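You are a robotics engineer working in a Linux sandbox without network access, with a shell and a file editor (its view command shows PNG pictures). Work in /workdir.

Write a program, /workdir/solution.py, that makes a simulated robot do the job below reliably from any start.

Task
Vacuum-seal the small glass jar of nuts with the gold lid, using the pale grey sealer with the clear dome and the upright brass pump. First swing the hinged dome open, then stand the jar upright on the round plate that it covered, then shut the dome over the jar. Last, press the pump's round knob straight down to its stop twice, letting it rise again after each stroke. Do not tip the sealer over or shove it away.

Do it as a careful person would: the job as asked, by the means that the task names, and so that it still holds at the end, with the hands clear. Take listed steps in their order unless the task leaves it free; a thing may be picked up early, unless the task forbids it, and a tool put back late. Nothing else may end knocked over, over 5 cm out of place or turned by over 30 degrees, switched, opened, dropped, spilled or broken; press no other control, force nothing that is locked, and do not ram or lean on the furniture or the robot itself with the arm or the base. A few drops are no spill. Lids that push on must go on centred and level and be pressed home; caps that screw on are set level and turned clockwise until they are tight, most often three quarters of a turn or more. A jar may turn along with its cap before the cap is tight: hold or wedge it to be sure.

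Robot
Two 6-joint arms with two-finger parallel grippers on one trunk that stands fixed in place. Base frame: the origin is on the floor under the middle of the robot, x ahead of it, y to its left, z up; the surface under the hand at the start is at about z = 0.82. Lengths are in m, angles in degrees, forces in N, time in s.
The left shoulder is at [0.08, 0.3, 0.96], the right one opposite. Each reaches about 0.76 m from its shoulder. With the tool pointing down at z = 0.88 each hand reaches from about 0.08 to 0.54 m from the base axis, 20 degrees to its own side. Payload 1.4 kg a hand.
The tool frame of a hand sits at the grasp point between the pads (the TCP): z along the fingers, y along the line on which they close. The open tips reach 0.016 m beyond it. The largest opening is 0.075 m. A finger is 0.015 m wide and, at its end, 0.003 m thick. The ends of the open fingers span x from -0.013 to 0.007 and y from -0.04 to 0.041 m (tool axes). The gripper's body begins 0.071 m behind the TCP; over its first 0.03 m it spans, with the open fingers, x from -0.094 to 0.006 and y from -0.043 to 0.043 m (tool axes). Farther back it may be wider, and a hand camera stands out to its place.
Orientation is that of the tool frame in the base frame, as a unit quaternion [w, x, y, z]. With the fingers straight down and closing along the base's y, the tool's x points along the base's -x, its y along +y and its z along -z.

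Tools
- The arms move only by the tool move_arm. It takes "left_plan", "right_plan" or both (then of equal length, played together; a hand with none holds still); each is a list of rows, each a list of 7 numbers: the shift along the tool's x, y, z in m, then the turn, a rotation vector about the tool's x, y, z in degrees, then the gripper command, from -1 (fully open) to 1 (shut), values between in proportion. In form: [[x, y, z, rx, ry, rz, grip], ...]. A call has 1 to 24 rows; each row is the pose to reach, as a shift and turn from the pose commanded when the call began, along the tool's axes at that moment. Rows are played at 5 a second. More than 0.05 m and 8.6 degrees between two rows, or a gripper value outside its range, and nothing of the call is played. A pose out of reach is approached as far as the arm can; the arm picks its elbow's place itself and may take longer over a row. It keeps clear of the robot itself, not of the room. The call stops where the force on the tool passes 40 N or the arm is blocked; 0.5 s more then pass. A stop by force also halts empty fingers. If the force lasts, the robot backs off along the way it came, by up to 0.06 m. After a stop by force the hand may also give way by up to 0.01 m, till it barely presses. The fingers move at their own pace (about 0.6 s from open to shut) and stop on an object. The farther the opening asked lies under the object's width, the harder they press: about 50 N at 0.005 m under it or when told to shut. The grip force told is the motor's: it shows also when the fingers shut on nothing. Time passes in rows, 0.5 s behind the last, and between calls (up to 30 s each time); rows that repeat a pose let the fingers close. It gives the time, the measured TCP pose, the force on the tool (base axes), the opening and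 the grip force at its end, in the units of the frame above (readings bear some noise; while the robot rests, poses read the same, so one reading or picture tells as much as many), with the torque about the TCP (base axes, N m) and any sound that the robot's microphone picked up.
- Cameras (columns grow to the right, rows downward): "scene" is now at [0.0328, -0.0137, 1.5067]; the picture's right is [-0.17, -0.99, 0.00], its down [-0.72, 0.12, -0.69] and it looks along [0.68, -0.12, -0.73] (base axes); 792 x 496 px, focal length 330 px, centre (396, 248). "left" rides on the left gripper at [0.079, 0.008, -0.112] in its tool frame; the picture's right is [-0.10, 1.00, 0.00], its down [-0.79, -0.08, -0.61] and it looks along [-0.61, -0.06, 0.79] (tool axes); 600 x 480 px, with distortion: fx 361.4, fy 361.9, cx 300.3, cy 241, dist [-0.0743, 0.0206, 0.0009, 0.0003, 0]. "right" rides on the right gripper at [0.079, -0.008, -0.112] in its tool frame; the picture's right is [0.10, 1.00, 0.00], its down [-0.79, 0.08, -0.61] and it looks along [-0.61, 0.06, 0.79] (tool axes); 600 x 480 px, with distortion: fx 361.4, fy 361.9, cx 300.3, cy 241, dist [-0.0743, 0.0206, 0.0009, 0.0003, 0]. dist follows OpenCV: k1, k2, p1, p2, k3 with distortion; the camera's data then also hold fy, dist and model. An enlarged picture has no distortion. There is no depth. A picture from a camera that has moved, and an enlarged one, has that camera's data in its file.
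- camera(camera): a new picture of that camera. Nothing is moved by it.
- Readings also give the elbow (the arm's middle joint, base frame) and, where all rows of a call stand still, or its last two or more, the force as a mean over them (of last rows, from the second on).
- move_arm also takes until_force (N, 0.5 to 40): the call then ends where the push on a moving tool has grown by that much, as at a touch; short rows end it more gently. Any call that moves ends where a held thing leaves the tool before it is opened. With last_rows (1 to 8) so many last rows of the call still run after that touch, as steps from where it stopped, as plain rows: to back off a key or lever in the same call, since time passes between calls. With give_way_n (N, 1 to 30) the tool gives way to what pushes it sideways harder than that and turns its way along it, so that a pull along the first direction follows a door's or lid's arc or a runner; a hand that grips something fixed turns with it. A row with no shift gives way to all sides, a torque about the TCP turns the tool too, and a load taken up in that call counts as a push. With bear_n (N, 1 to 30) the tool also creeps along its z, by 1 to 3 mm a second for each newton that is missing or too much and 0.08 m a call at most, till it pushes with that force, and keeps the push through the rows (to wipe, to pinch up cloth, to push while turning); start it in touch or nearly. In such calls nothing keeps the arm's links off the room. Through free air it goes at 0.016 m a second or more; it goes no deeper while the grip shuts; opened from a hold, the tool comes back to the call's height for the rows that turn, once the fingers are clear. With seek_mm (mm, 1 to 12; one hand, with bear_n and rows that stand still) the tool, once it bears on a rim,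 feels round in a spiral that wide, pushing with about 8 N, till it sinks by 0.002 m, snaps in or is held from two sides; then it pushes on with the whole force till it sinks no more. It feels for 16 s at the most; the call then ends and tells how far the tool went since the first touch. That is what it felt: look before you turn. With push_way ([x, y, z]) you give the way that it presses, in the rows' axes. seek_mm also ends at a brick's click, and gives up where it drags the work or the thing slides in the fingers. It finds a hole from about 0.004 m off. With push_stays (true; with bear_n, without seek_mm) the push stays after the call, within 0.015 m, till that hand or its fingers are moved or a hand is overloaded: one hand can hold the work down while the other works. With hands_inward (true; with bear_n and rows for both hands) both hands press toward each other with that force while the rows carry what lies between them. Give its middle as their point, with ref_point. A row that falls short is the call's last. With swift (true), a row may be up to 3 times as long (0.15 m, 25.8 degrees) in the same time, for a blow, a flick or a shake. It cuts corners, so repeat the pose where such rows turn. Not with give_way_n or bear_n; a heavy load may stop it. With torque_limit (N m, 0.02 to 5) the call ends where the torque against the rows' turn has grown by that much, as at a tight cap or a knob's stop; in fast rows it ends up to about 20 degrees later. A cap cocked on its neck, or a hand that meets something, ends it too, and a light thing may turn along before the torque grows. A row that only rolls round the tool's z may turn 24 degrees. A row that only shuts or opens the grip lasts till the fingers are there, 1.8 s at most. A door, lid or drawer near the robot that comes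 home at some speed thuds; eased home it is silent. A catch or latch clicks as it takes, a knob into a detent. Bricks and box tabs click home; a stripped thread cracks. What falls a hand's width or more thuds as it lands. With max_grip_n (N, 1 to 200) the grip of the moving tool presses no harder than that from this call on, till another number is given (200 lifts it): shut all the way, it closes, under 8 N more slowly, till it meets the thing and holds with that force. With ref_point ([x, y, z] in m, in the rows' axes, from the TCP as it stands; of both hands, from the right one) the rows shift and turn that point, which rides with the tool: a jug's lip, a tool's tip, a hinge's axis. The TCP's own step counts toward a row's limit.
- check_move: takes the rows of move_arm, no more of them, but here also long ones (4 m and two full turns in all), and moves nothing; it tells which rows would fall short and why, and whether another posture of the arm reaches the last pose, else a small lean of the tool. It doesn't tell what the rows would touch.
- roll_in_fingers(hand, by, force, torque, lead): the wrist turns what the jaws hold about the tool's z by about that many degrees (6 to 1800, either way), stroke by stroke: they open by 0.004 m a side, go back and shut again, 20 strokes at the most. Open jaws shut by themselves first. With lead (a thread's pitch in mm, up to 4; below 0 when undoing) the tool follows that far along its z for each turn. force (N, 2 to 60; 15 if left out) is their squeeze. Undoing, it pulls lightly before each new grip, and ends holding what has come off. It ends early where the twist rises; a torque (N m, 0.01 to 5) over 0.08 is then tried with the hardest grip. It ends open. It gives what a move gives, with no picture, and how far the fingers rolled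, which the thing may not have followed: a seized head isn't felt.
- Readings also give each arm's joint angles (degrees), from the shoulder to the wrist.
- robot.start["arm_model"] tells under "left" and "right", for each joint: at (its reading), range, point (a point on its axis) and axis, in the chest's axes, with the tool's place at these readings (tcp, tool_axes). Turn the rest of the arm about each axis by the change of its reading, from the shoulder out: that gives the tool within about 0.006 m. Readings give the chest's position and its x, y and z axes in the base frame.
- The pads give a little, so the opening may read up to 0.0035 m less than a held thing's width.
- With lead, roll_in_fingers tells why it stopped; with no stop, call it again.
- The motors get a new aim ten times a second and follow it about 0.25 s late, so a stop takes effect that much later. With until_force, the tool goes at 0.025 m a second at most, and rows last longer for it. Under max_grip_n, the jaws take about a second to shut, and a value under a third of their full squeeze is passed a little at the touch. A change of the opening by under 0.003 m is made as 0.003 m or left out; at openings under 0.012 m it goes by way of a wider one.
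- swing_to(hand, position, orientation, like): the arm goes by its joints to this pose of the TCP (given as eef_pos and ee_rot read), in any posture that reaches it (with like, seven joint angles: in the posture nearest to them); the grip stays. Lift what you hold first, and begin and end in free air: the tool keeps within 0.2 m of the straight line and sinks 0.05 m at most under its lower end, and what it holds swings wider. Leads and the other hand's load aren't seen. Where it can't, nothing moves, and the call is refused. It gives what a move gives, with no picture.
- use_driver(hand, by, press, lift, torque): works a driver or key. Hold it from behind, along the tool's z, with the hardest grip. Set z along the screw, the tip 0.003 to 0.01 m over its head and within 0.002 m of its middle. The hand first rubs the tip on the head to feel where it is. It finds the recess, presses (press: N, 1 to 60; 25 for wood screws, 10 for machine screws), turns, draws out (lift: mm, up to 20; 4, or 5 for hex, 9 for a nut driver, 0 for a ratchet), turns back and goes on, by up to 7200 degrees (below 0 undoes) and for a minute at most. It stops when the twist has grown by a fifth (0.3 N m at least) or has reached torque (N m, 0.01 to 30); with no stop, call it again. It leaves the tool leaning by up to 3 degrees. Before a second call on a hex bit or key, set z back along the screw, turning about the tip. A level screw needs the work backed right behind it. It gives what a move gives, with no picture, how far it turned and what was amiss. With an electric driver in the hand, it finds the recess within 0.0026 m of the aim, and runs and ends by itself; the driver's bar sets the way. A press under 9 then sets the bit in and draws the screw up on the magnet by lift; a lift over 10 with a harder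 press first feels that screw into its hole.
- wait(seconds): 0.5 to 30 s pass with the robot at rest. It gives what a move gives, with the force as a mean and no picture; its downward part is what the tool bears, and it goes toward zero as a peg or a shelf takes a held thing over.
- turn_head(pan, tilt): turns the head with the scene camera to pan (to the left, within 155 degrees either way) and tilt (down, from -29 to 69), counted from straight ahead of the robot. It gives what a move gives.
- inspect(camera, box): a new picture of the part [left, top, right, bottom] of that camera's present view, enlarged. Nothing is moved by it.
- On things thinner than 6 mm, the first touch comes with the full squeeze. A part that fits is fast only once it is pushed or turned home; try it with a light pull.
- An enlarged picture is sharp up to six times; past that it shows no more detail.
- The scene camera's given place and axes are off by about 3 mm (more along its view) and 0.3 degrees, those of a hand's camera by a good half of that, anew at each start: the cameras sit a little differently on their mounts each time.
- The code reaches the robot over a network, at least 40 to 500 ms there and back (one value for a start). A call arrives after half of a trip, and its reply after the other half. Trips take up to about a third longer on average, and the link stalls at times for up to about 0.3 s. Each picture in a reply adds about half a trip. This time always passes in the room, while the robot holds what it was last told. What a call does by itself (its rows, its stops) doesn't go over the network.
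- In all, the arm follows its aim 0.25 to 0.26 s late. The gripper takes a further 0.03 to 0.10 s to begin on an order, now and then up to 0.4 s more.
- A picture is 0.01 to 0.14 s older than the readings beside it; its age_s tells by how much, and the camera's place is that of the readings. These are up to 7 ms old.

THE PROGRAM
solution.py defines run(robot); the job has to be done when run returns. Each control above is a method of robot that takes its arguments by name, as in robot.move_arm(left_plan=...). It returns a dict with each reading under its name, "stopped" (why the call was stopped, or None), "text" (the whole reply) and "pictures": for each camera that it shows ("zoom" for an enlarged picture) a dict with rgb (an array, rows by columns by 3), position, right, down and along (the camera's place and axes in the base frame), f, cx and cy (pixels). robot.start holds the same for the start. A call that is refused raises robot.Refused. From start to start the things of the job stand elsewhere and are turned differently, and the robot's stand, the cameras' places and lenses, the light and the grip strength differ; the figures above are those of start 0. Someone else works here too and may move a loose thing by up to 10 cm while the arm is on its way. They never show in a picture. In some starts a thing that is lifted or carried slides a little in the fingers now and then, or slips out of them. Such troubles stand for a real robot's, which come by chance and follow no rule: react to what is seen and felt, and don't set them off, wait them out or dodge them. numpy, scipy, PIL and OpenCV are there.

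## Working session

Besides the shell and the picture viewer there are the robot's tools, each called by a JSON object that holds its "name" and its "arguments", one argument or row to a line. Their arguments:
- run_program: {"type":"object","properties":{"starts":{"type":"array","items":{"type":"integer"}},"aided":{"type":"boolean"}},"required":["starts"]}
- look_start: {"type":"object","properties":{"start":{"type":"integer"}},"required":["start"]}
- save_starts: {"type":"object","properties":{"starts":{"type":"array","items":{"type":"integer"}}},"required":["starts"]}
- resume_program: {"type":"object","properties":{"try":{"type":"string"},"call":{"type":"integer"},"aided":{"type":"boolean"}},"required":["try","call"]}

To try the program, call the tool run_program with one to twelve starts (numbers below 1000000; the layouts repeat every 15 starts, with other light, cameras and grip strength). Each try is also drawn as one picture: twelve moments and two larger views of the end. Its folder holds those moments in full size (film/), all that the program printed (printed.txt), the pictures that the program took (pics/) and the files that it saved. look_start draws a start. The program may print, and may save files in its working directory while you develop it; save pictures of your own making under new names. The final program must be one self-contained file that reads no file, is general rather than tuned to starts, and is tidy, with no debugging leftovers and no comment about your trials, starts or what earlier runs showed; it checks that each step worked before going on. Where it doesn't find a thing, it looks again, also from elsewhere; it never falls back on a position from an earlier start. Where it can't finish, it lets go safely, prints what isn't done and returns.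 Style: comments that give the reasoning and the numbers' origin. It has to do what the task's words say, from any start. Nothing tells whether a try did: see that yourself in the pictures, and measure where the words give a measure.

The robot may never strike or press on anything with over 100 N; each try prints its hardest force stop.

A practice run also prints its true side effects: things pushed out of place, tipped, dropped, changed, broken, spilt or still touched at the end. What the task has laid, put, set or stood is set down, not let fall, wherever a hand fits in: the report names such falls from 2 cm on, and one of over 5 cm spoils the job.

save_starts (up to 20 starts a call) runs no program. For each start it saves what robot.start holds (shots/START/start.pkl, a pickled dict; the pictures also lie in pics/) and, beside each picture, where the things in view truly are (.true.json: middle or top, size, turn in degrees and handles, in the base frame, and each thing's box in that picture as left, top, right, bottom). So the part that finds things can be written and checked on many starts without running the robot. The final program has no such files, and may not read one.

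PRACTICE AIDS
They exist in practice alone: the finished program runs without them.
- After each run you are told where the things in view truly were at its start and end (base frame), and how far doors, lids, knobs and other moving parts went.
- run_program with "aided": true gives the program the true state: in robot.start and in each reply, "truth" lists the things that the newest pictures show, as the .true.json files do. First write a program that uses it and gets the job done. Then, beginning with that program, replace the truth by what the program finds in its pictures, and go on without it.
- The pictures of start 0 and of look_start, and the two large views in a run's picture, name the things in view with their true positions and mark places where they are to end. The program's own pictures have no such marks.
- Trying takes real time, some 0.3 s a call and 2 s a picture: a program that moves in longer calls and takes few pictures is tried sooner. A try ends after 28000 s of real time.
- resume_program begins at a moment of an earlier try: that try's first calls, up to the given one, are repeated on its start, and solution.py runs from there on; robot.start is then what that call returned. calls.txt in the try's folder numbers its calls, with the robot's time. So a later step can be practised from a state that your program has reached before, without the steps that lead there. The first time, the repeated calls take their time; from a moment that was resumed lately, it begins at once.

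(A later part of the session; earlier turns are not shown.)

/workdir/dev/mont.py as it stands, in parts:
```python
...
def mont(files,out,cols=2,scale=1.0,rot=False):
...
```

```bash
cd /workdir; ls; ls dev; cat dev/lib.py; cat dev/e7.py
```

```text
dev
pics
runs
shots
show.py
solution.py
start0
e2.py
e3.py
e4.py
e5.py
e6.py
e7.py
kin.py
lib.py
mont.py
t1.py
t2.py
t3.py
vis.py
import numpy as np, pickle
from scipy.spatial.transform import Rotation as Rot
np.set_printoptions(precision=4,suppress=True,linewidth=200)
def rotm(a,t):
    K=np.array([[0,-a[2],a[1]],[a[2],0,-a[0]],[-a[1],a[0],0]])
    return np.eye(3)+np.sin(t)*K+(1-np.cos(t))*K@K
R0=np.array([[0,0,1],[0,1,0],[-1,0,0]],float)
def tool(yaw,pitch,roll=0):
    return Rot.from_euler('ZYX',[yaw,pitch,roll],degrees=True).as_matrix()@R0
def ypr(R): return Rot.from_matrix(R@R0.T).as_euler('ZYX',degrees=True)
def quat(R):
    q=Rot.from_matrix(R).as_quat(); return [float(q[3]),float(q[0]),float(q[1]),float(q[2])]
def unquat(q): return Rot.from_quat([q[1],q[2],q[3],q[0]]).as_matrix()
def proj(p,P):
    d=np.array(P)-p['position']; z=d@p['along']
    return p['cx']+p['f']*(d@p['right'])/z, p['cy']+p['f']*(d@p['down'])/z
class Bot:
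    def __init__(s,robot):
        s.robot=robot; s.r=dict(robot.start); s.log=[]; s.truth={}; s.n=0
        s.note('start',{},robot.start)
        s.cmd={h:s.pose(h) for h in('left','right')}; s.grip={'left':-1,'right':-1}
    def note(s,name,kw,r):
        s.r.update({k:v for k,v in r.items() if k!='pictures'})
        for t in r.get('truth',[]): s.truth[t['name']]=t
        e={k:v for k,v in r.items() if k not in('pictures',)}
        e['pictures']={c:{k:v for k,v in p.items() if k!='rgb'} for c,p in r.get('pictures',{}).items()}
        s.log.append((name,kw,e))
    def call(s,name,**kw):
        r=getattr(s.robot,name)(**kw); s.n+=1; s.note(name,kw,r); return r
    def save(s): pickle.dump(s.log,open('log.pkl','wb'))
    def pose(s,h): return np.array(s.r[h+'_eef_pos']),unquat(s.r[h+'_ee_rot'])
    def status(s,h,tag=''):
        p,R=s.pose(h); c=s.cmd[h]
        extra=[l for l in s.r['text'].split('\n') if not l.startswith(('left_','right_','chest','head','time','left joints','right joints'))]
        tb=s.truth.get('vacuum bell',{}); tp=s.truth.get('vacuum pump',{})
        print(f"#{s.n} {tag} t={s.r['time']} p={p} ypr={ypr(R).round(1)} err={((p-c[0])*1000).round(1)} {np.degrees(Rot.from_matrix(R@c[1].T).as_rotvec()).round(1)} F={s.r[h+'_wrist_force']} T={s.r[h+'_wrist_torque']} w={s.r[h+'_gripper_width']} g={s.r[h+'_finger_force']} dome={tb.get('now')} pump={tp.get('now')} stop={s.r['stopped']} {extra}")
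    def interp(s,a,b,step=0.04,ang=7):
        rv=Rot.from_matrix(b[1]@a[1].T).as_rotvec()
        n=int(max(1,np.ceil(np.linalg.norm(b[0]-a[0])/step),np.ceil(np.degrees(np.linalg.norm(rv))/ang)))
        return [(a[0]+(b[0]-a[0])*i/n,Rot.from_rotvec(rv*i/n).as_matrix()@a[1]) for i in range(1,n+1)]
    def go(s,h,way,grip=None,step=0.04,ang=7,hold=0,tag='',**kw):
        if grip is not None: s.grip[h]=grip
        path=[];a=s.cmd[h]
        for b in way:
            b=(np.array(b[0],float),b[1]); path+=s.interp(a,b,step,ang); a=b
        path+=[path[-1]]*hold
        while path:
            part,path=path[:24],path[24:]
            p0,Rr=s.cmd[h]
            rows=[[*map(float,Rr.T@(p-p0)),*map(float,np.degrees(Rot.from_matrix(Rr.T@R).as_rotvec())),s.grip[h]] for p,R in part]
            r=s.call('move_arm',**{h+'_plan':rows},**kw)
            s.cmd[h]=part[-1]
            s.status(h,tag)
            if r['stopped'] or 'out of reach' in r['text']:
                s.cmd[h]=s.pose(h); break
        return r
    def raise_arms(s):
        for h in('left','right'):
            p,R=s.cmd[h]; y=p[1]
            s.go(h,[(p+[-0.005,0,0.06],R),((min(p[0]-0.02,0.34),y,1.0),R),((0.28,y,1.06),tool(0,60))])
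    def zoom(s,cam,P,size,pic=None):
        pic=pic or s.call('camera',camera=cam)['pictures'][cam]
        u,v=proj(pic,P); H,W=pic['rgb'].shape[:2]; a=size/2; b=a*H/W
        u=np.clip(u,a,W-a); v=np.clip(v,b,H-b)
        return s.call('inspect',camera=cam,box=[int(u-a),int(v-b),int(u+a),int(v+b)])['pictures']['zoom']
class Kin:
    def __init__(s,start,side):
        m=start['arm_model'][side]; idx=[0,1,3,4,5,6]
        s.at=np.radians(np.array(m['at'])[idx]); s.rng=np.radians(np.array(m['range'])[idx])
        c=np.array(start['chest position'])
        s.pt=np.array(m['point'])[idx]+c; s.ax=np.array(m['axis'])[idx]; s.ax/=np.linalg.norm(s.ax,axis=1)[:,None]
        s.tcp=np.array(m['tcp'])+c; s.R=Rot.from_matrix(np.array(m['tool_axes']).T).as_matrix()
    def fk(s,q,full=False):
        R=np.eye(3);t=np.zeros(3);P=[];A=[]
        for i in range(6):
            P.append(R@s.pt[i]+t);A.append(R@s.ax[i])
            Ri=rotm(s.ax[i],q[i]-s.at[i]); t=t+R@(s.pt[i]-Ri@s.pt[i]); R=R@Ri
        p=R@s.tcp+t; R=R@s.R
        return (p,R,np.array(P),np.array(A)) if full else (p,R)
    def ik(s,p,R,q=None,n=60):
        q=(s.at if q is None else q).copy()
        for _ in range(n):
            pp,RR,P,A=s.fk(q,True)
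            e=np.r_[p-pp,0.2*Rot.from_matrix(R@RR.T).as_rotvec()]
            if np.linalg.norm(e)<1e-4:break
            J=np.vstack([np.cross(A,pp-P).T,0.2*A.T])
            dq=J.T@np.linalg.solve(J@J.T+1e-4*np.eye(6),e)
            dq*=min(1,0.3/np.abs(dq).max())
            q=np.clip(q+dq,s.rng[:,0],s.rng[:,1])
        return q,np.linalg.norm(e)

START0={'arm_model': {'left': {'at': [0.33, 7.93, 0.0, 118.27, 53.94, 89.61, -0.21], 'range': [[-148.0, 173.0], [-88.0, 118.0], [0.0, 0.0], [2.0, 175.0], [-88.0, 88.0], [2.0, 178.0], [-118.0, 118.0]], 'point': [[0.06, 0.3, -0.0409], [0.08, 0.2999, 0.0], [0.08, 0.2999, 0.0], [0.1164, 0.2997, 0.2615], [0.3496, 0.2983, 0.1652], [0.3889, 0.2981, 0.0911], [0.3493, 0.2981, 0.0559]], 'axis': [[0.0, 0.0, -1.0], [0.0057, 1.0, 0.0], [0.0, 0.0, 0.0], [0.0057, 1.0, 0.0], [0.0057, 1.0, 0.0], [1.0, -0.0057, -0.0024], [0.0024, 0.0069, 1.0]], 'slides': [False, False, False, False, False, False, False], 'tcp': [0.305, 0.2976, -0.075], 'tool_axes': [[-1.0, 0.0093, 0.0024], [0.0093, 0.9999, -0.0069], [-0.0024, -0.0069, -1.0]]}, 'right': {'at': [0.21, 26.77, 0.0, 93.26, 59.76, 89.64, -0.23], 'range': [[-148.0, 173.0], [-88.0, 118.0], [0.0, 0.0], [2.0, 175.0], [-88.0, 88.0], [2.0, 178.0], [-118.0, 118.0]], 'point': [[0.06, -0.3, -0.0409], [0.08, -0.2999, 0.0], [0.08, -0.2999, 0.0], [0.1989, -0.2995, 0.2357], [0.441, -0.2986, 0.165], [0.4808, -0.2985, 0.0912], [0.4414, -0.2984, 0.0557]], 'axis': [[0.0, 0.0, 1.0], [-0.0037, 1.0, 0.0], [0.0, 0.0, 0.0], [-0.0037, 1.0, 0.0], [-0.0037, 1.0, 0.0], [-1.0, -0.0037, -0.0036], [0.0036, 0.0063, -1.0]], 'slides': [False, False, False, False, False, False, False], 'tcp': [0.3979, -0.2979, -0.0754], 'tool_axes': [[-1.0, -0.0077, -0.0036], [-0.0078, 1.0, 0.0062], [0.0036, 0.0063, -1.0]]}}, 'chest position': [-0.0002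, 0.0002, 0.96]}
KP=np.array([80,80,80,10,10,10.])
def run(robot):
    B=Bot(robot)
    B.status=lambda *a:None
    try:
        B.raise_arms()
        B.call('turn_head',pan=0,tilt=50)
        pic=B.call('camera',camera='scene')['pictures']['scene']
        pv=np.array(B.truth['vacuum bell']['pivot']); pl=pv+[-0.088,0,-0.012]
        jar=np.array(B.truth['nut jar']['centre']); jar[2]=0.865
        B.zoom('scene',pl+[-0.0,-0.04,0.06],pic['f']*0.62,pic)
        B.zoom('scene',jar,132,pic)
        br=lambda p,y:np.degrees(np.arctan2(p[1]-y,p[0]-0.06))
        hd=pl+[-0.101,0,0.065]
        park=((0.28,-0.3,1.06),tool(0,60))
        B.go('right',[((min(0.33,hd[0]-0.11),hd[1]-0.05,1.06),tool(10,50)),(hd+[-0.08,0,0.05],tool(0,40))],hold=1)
        B.call('camera',camera='right')
        B.go('right',[(hd+[-0.04,0,0.01],tool(0,25))],hold=1)
        B.call('camera',camera='right')
        kn=pl+[0.02,-0.125,0.216]; Rk=tool(br(kn,-0.3),12)
        B.go('right',[(hd+[-0.07,0,0.05],tool(0,30)),(hd+[-0.06,-0.06,0.18],tool(10,25)),(kn-Rk[:,2]*0.04+[0,0,0.02],Rk)],hold=1,grip=0.85)
        B.call('camera',camera='right')
        B.go('right',[(kn+Rk[:,2]*0.01+[0,0,0.025],Rk)],hold=1)
        B.call('camera',camera='right')
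        B.go('right',[((0.33,-0.2,1.12),tool(15,40))],grip=-1)
        for h,y in(('right',-0.3),('left',0.3)):
            r=np.hypot(jar[0]-0.06,jar[1]-y); b=br(jar,y)
            R=tool(b,float(np.interp(r,[0.55,0.70],[45,32]))); u=np.array([np.cos(np.radians(b)),np.sin(np.radians(b)),0])
            if r>=0.36:
                far=jar-0.11*u+[0,0,0.09]
                B.go(h,[(far+[-0.02,0,0.08],R),(far,R)],hold=1)
                B.call('camera',camera=h)
                B.go(h,[(jar-0.065*u+[0,0,0.025],R)],hold=1,step=0.02)
                B.call('camera',camera=h)
                B.go(h,[(far+[-0.02,0,0.08],R)])
            B.go(h,[((0.28,y,1.06),tool(0,60))])
        print([ (i,e[2]['stopped']) for i,e in enumerate(B.log) if e[2]['stopped'] or 'reach' in e[2]['text']])
    finally: B.save()
```

```bash
cd /workdir; cat dev/vis.py; cat dev/kin.py; cat dev/mont.py; ls runs; ls runs/008_start1 runs/008_start1/pics; nproc; free -g
```

```text
import numpy as np, json, cv2
from PIL import Image
def loadpic(f):
    p=json.load(open(f.replace('.png','.json')))
    p={k:(np.array(v,float) if isinstance(v,list) else v) for k,v in p.items()}
    p['rgb']=np.array(Image.open(f).convert('RGB')); return p
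def project(p,P):
    d=np.asarray(P,float)-p['position']; z=d@p['along']; x=(d@p['right'])/z; y=(d@p['down'])/z
    if 'dist' in p:
        k1,k2,p1,p2,k3=p['dist']; r=x*x+y*y; g=1+k1*r+k2*r*r+k3*r**3
        x,y=x*g+2*p1*x*y+p2*(r+2*x*x), y*g+p1*(r+2*y*y)+2*p2*x*y
    return np.stack([p['cx']+p['f']*x,p['cy']+p.get('fy',p['f'])*y],-1)
def ortho(p,c,half,z,res):
    n=int(2*half/res); g=(np.arange(n)-n/2+0.5)*res
    X,Y=np.meshgrid(c[0]-g,c[1]-g,indexing='ij')
    uv=project(p,np.stack([X,Y,np.full_like(X,z)],-1)).astype(np.float32)
    return cv2.remap(p['rgb'],uv[...,0]-0.5,uv[...,1]-0.5,cv2.INTER_CUBIC)
import numpy as np, pickle, json
from scipy.spatial.transform import Rotation as Rot
def rotm(a,t):
    K=np.array([[0,-a[2],a[1]],[a[2],0,-a[0]],[-a[1],a[0],0]])
    return np.eye(3)+np.sin(t)*K+(1-np.cos(t))*K@K
def tool(yaw,pitch,roll=0):
    R0=np.array([[0,0,1],[0,1,0],[-1,0,0]],float)
    return Rot.from_euler('ZYX',[yaw,pitch,roll],degrees=True).as_matrix()@R0
class Kin:
    def __init__(s,start,side):
        m=start['arm_model'][side]; idx=[0,1,3,4,5,6]
        s.at=np.radians(np.array(m['at'])[idx]); s.rng=np.radians(np.array(m['range'])[idx])
        c=np.array(start['chest position'])
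        s.pt=np.array(m['point'])[idx]+c; s.ax=np.array(m['axis'])[idx]; s.ax/=np.linalg.norm(s.ax,axis=1)[:,None]
        s.tcp=np.array(m['tcp'])+c; s.R=Rot.from_matrix(np.array(m['tool_axes']).T).as_matrix()
    def fk(s,q,full=False):
        R=np.eye(3);t=np.zeros(3);P=[];A=[]
        for i in range(6):
            P.append(R@s.pt[i]+t);A.append(R@s.ax[i])
            Ri=rotm(s.ax[i],q[i]-s.at[i]); t=t+R@(s.pt[i]-Ri@s.pt[i]); R=R@Ri
        p=R@s.tcp+t; R=R@s.R
        return (p,R,np.array(P),np.array(A)) if full else (p,R)
    def ik(s,p,R,q=None,n=60):
        q=(s.at if q is None else q).copy()
        for _ in range(n):
            pp,RR,P,A=s.fk(q,True)
            e=np.r_[p-pp,0.2*Rot.from_matrix(R@RR.T).as_rotvec()]
            if np.linalg.norm(e)<1e-4:break
            J=np.vstack([np.cross(A,pp-P).T,0.2*A.T])
            dq=J.T@np.linalg.solve(J@J.T+1e-4*np.eye(6),e)
            dq*=min(1,0.3/np.abs(dq).max())
            q=np.clip(q+dq,s.rng[:,0],s.rng[:,1])
        return q,np.linalg.norm(e)
def load(s):
    d=pickle.load(open(f'/workdir/shots/{s}/start.pkl','rb')); T={}
    for c in ['scene','left','right']:
        for t in json.load(open(f'/workdir/shots/{s}/pics/000_{c}.true.json'))['things']: T[t['name']]=t
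    return d,T
import sys
from PIL import Image, ImageDraw
def mont(files,out,cols=2,scale=1.0,rot=False):
    ims=[Image.open(f).convert('RGB') for f in files]
    ims=[i.resize((int(i.width*scale),int(i.height*scale)),Image.LANCZOS) for i in ims]
    w=max(i.width for i in ims);h=max(i.height for i in ims)
    M=Image.new('RGB',(w*cols,h*((len(ims)+cols-1)//cols)))
    for k,i in enumerate(ims):
        ImageDraw.Draw(i).text((3,3),'/'.join(files[k].split('/')[-3:]),fill=(0,255,0))
        M.paste(i,((k%cols)*w,(k//cols)*h))
    M.save(out)
if __name__=='__main__': mont(sys.argv[4:],sys.argv[1],int(sys.argv[2]),float(sys.argv[3]))
002_start0
003_start0
004_start0
005_start0
006_start0
007_start0
008_start1
008_start11
008_start14
008_start3
008_start4
008_start6
runs/008_start1:
calls.txt
film
film.png
log.pkl
pics
printed.txt
solution.py

runs/008_start1/pics:
000_left.json
000_left.png
000_right.json
000_right.png
000_scene.json
000_scene.png
005_scene.json
005_scene.png
006_zoom.json
006_zoom.png
007_zoom.json
007_zoom.png
009_right.json
009_right.png
011_right.json
011_right.png
014_right.json
014_right.png
016_right.json
016_right.png
020_right.json
020_right.png
022_right.json
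022_right.png
027_left.json
027_left.png
029_left.json
029_left.png
2
               total        used        free      shared  buff/cache   available
Mem:               3           0           3           0           0           3
Swap:              0           0           0
```

```bash
cd /workdir; mkdir -p tmp; python3 dev/mont.py tmp/m1.png 2 1.0 runs/008_start{1,3,4,6,11,14}/pics/005_scene.png; python3 dev/mont.py tmp/m2.png 2 1.0 runs/008_start{1,3,4,6,11,14}/pics/006_zoom.png;  python3 dev/mont.py tmp/m3.png 2 1.0 runs/008_start{1,3,4,6,11,14}/pics/007_zoom.png
```

```text
(no output)
```

View /workdir/tmp/m1.png

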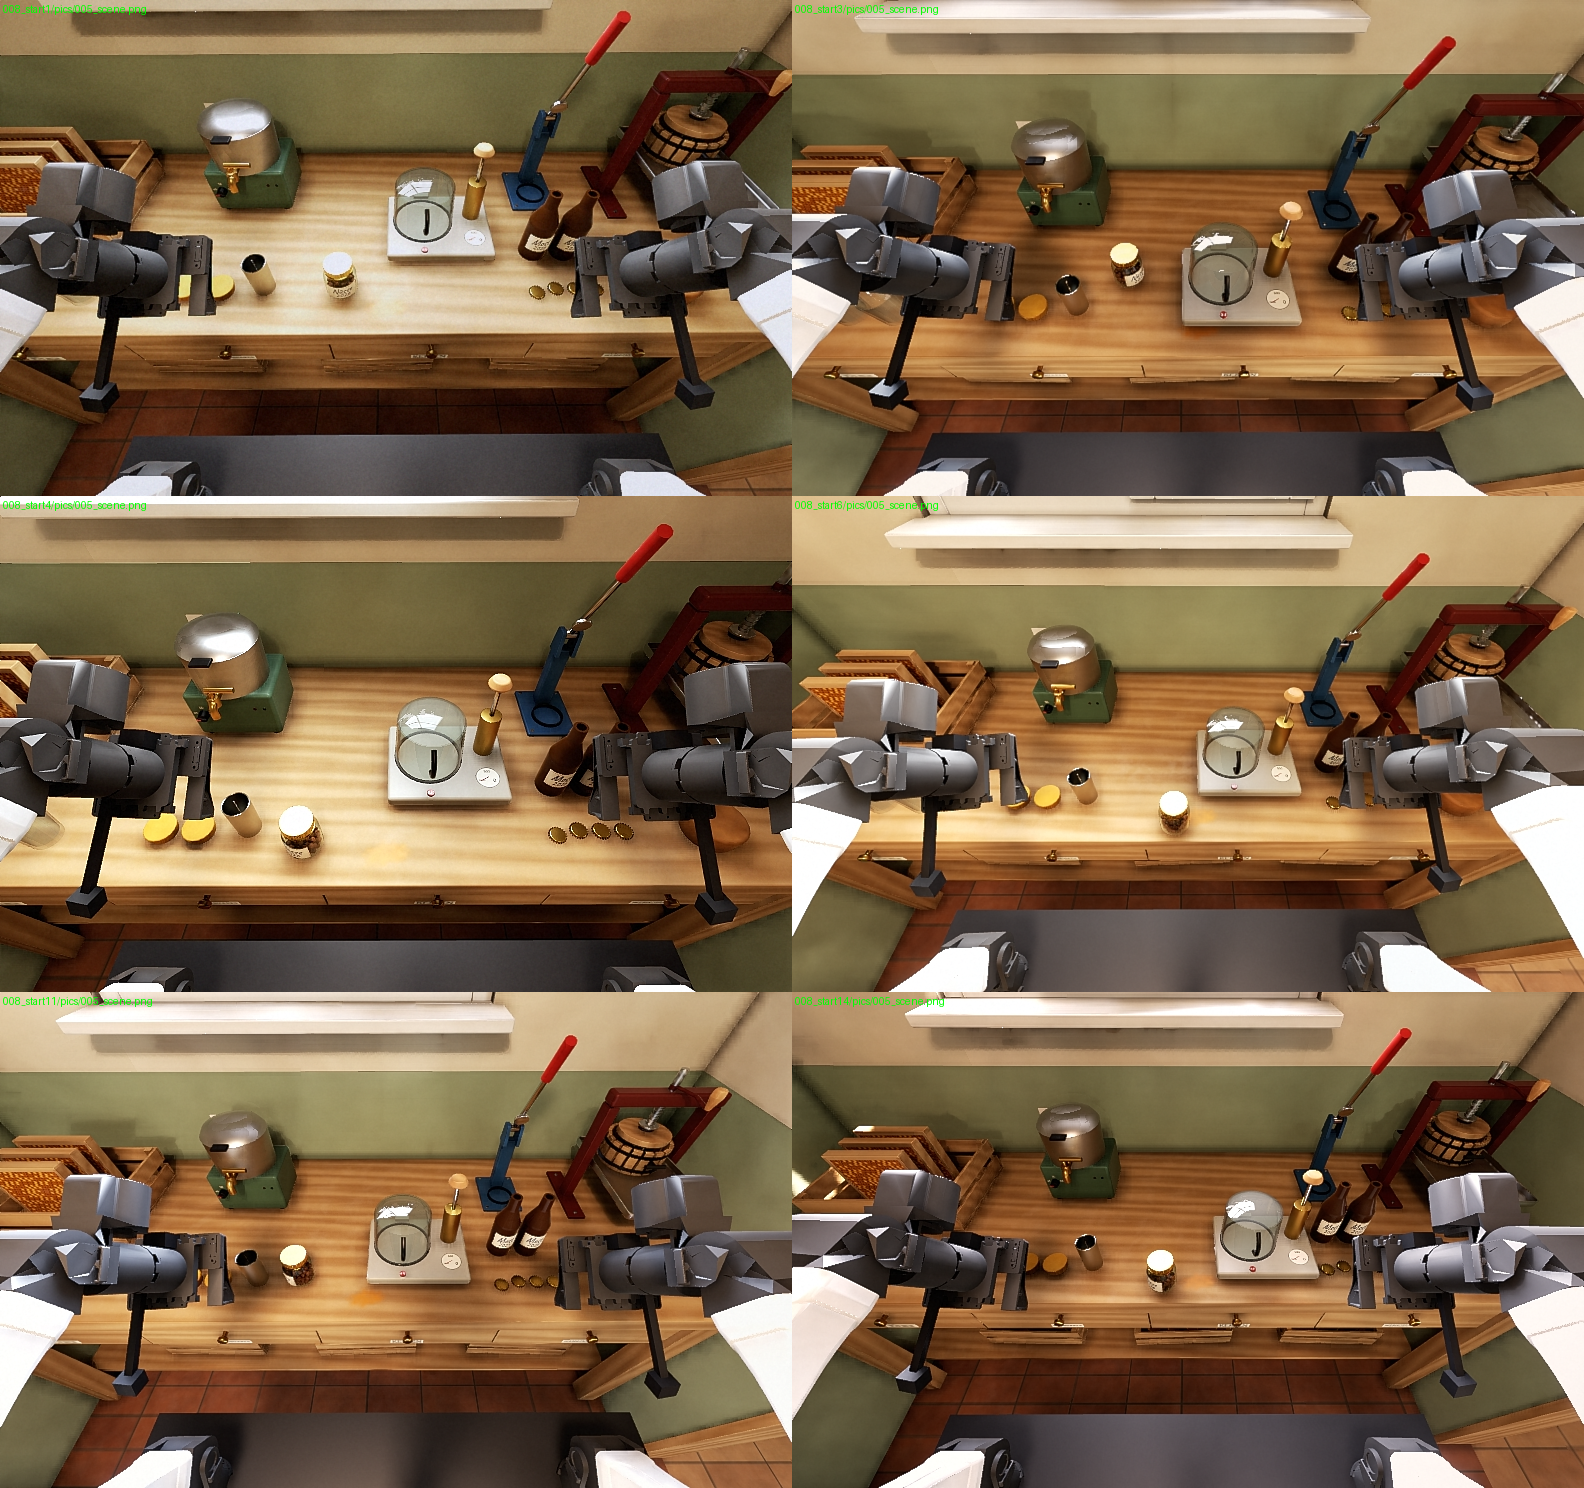

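View /workdir/tmp/m2.png

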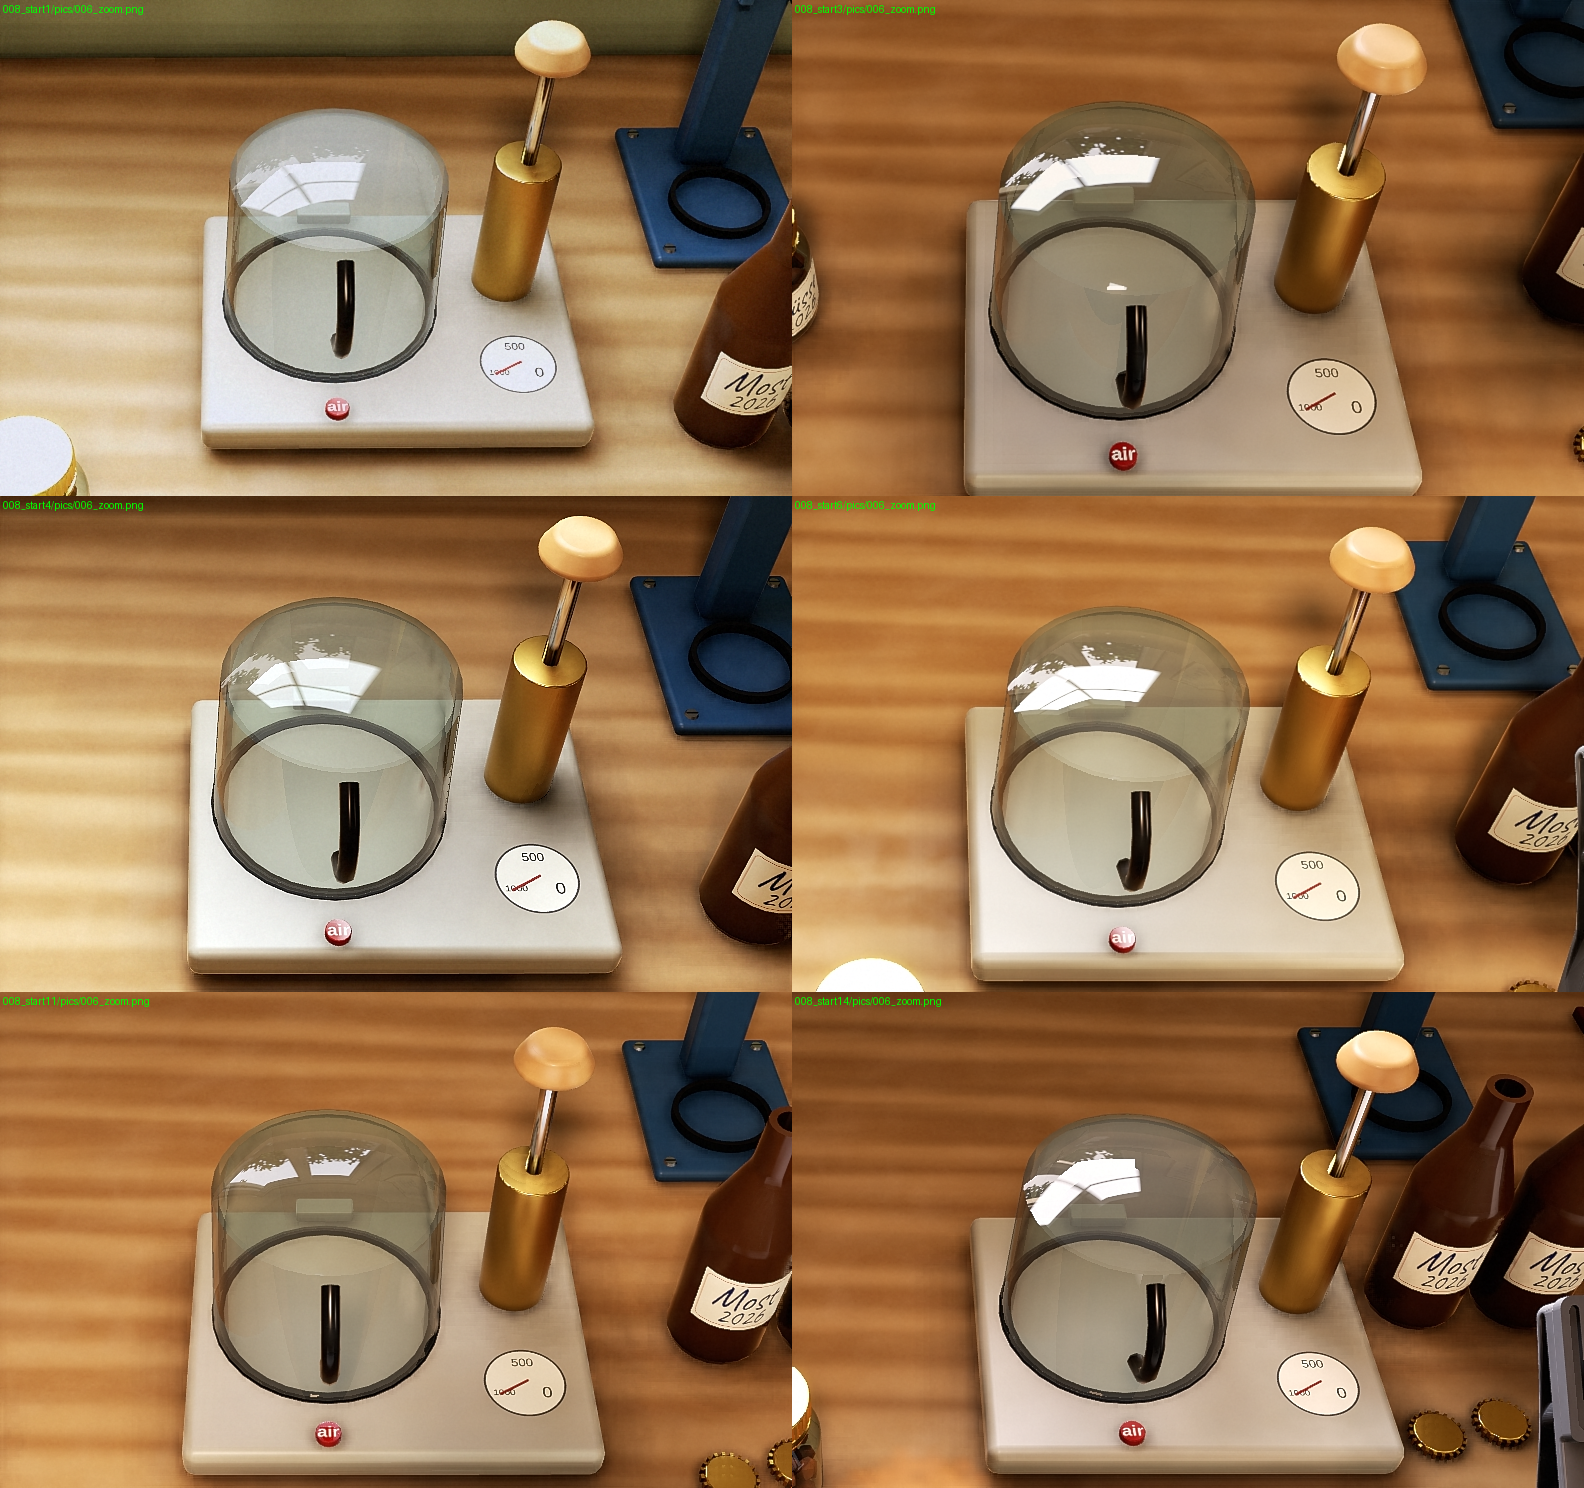

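View /workdir/tmp/m3.png

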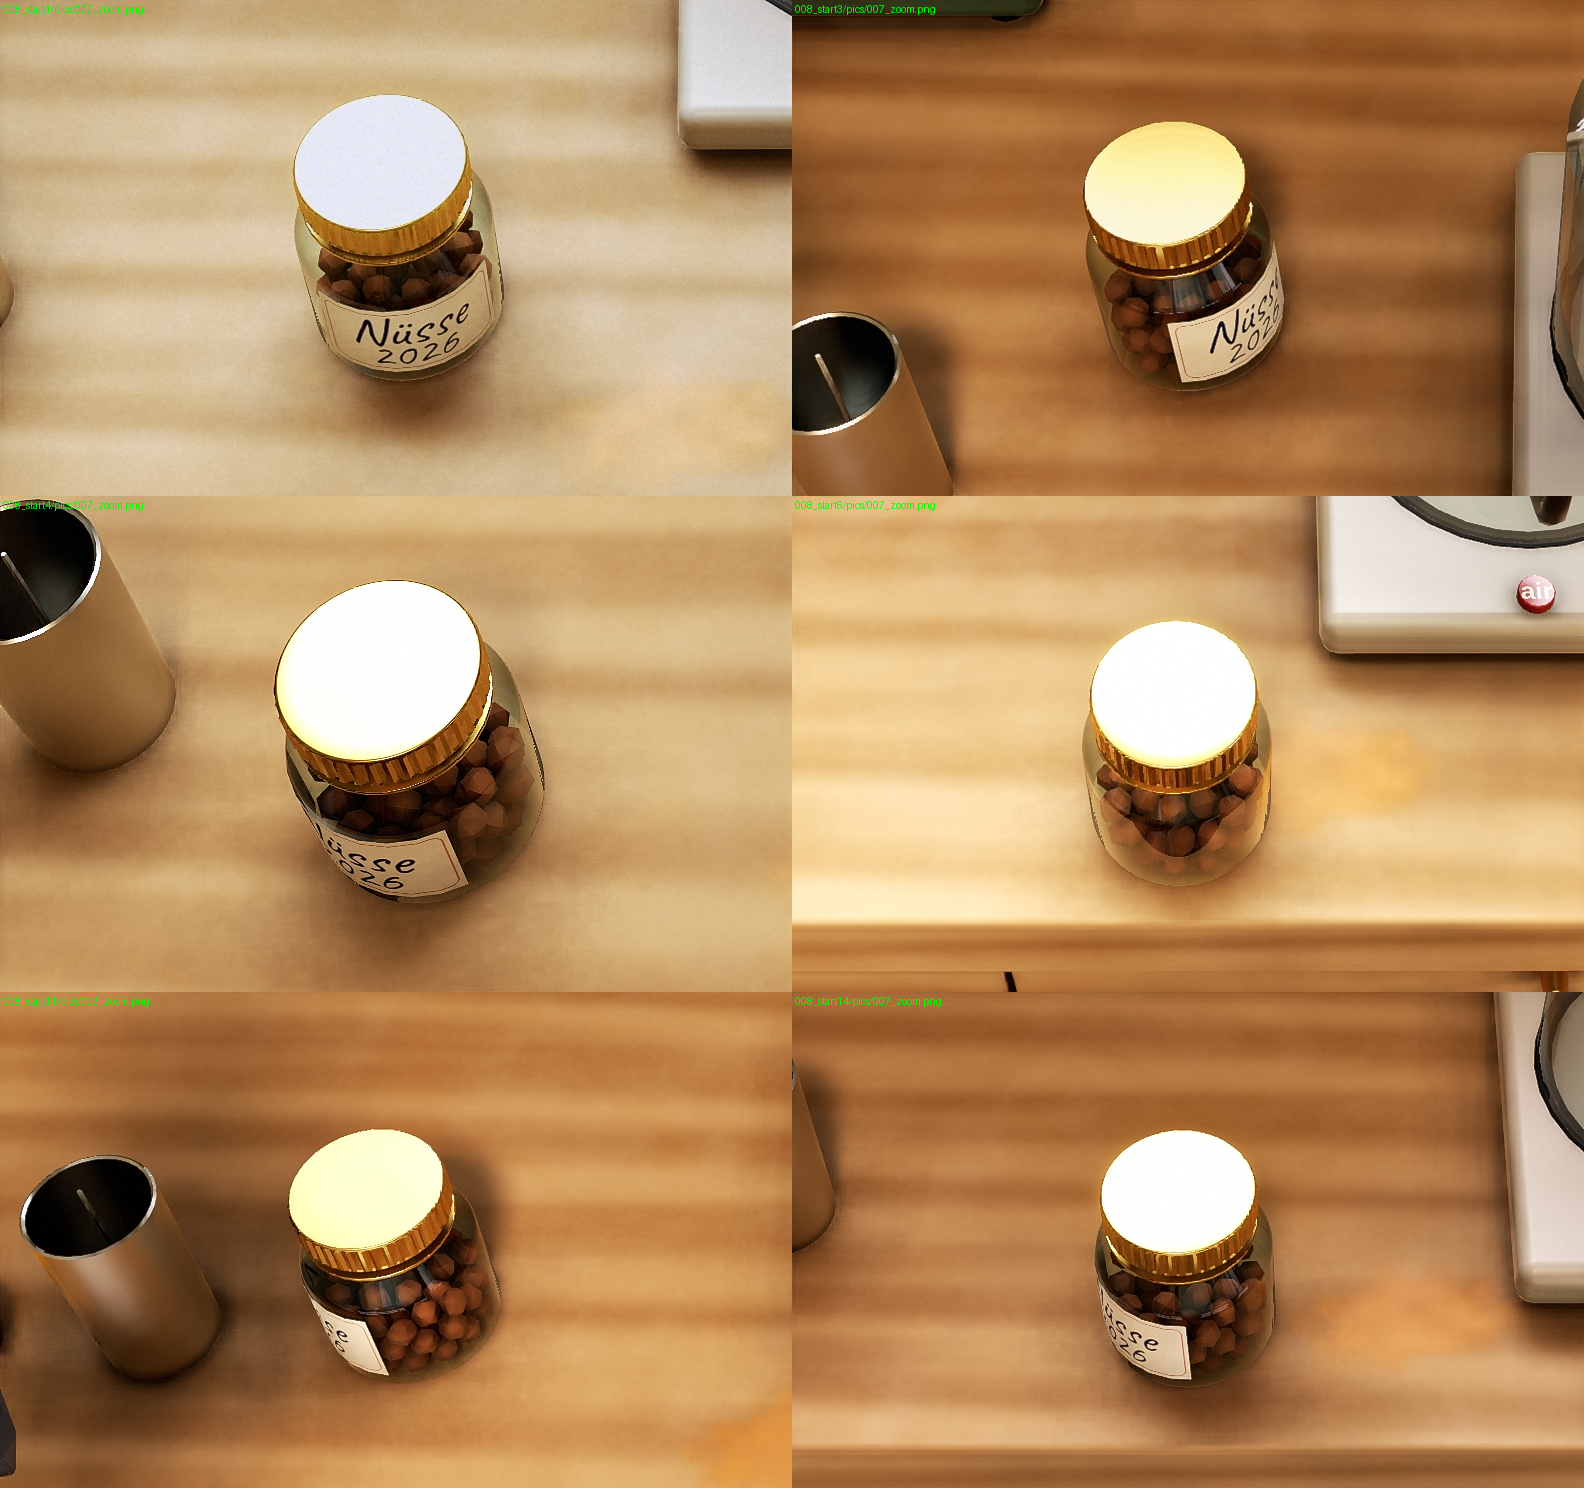

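```bash
cd /workdir; for s in 1 3 4 6 11 14; do echo $s $(ls runs/008_start$s/pics | grep png | tail -n +7); done
python3 - <<'E'
import glob,sys
sys.path.insert(0,'dev')
from mont import mont
F={s:sorted(glob.glob(f'runs/008_start{s}/pics/*.png'))[6:] for s in (1,3,4,6,11,14)}
mont([F[s][1] for s in F],'tmp/m1.png',3,1.0)
mont([F[s][0] for s in F],'tmp/m0.png',3,1.0)
mont([F[s][2] for s in F]+[F[s][3] for s in F],'tmp/m2.png',4,0.75)
mont([F[s][4] for s in F]+[F[s][5] for s in F],'tmp/m3.png',4,0.75)
mont([F[s][6] for s in F if s!=4]+[F[s][7] for s in F if s!=4],'tmp/m4.png',4,0.75)
E
```

```text
1 009_right.png 011_right.png 014_right.png 016_right.png 020_right.png 022_right.png 027_left.png 029_left.png
3 009_right.png 011_right.png 014_right.png 016_right.png 020_right.png 022_right.png 027_left.png 029_left.png
4 009_right.png 011_right.png 014_right.png 016_right.png 020_right.png 022_right.png
6 009_right.png 011_right.png 014_right.png 016_right.png 020_right.png 022_right.png 027_left.png 029_left.png
11 009_right.png 011_right.png 014_right.png 016_right.png 020_right.png 022_right.png 027_left.png 029_left.png
14 009_right.png 011_right.png 014_right.png 016_right.png 020_right.png 022_right.png 027_left.png 029_left.png
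```

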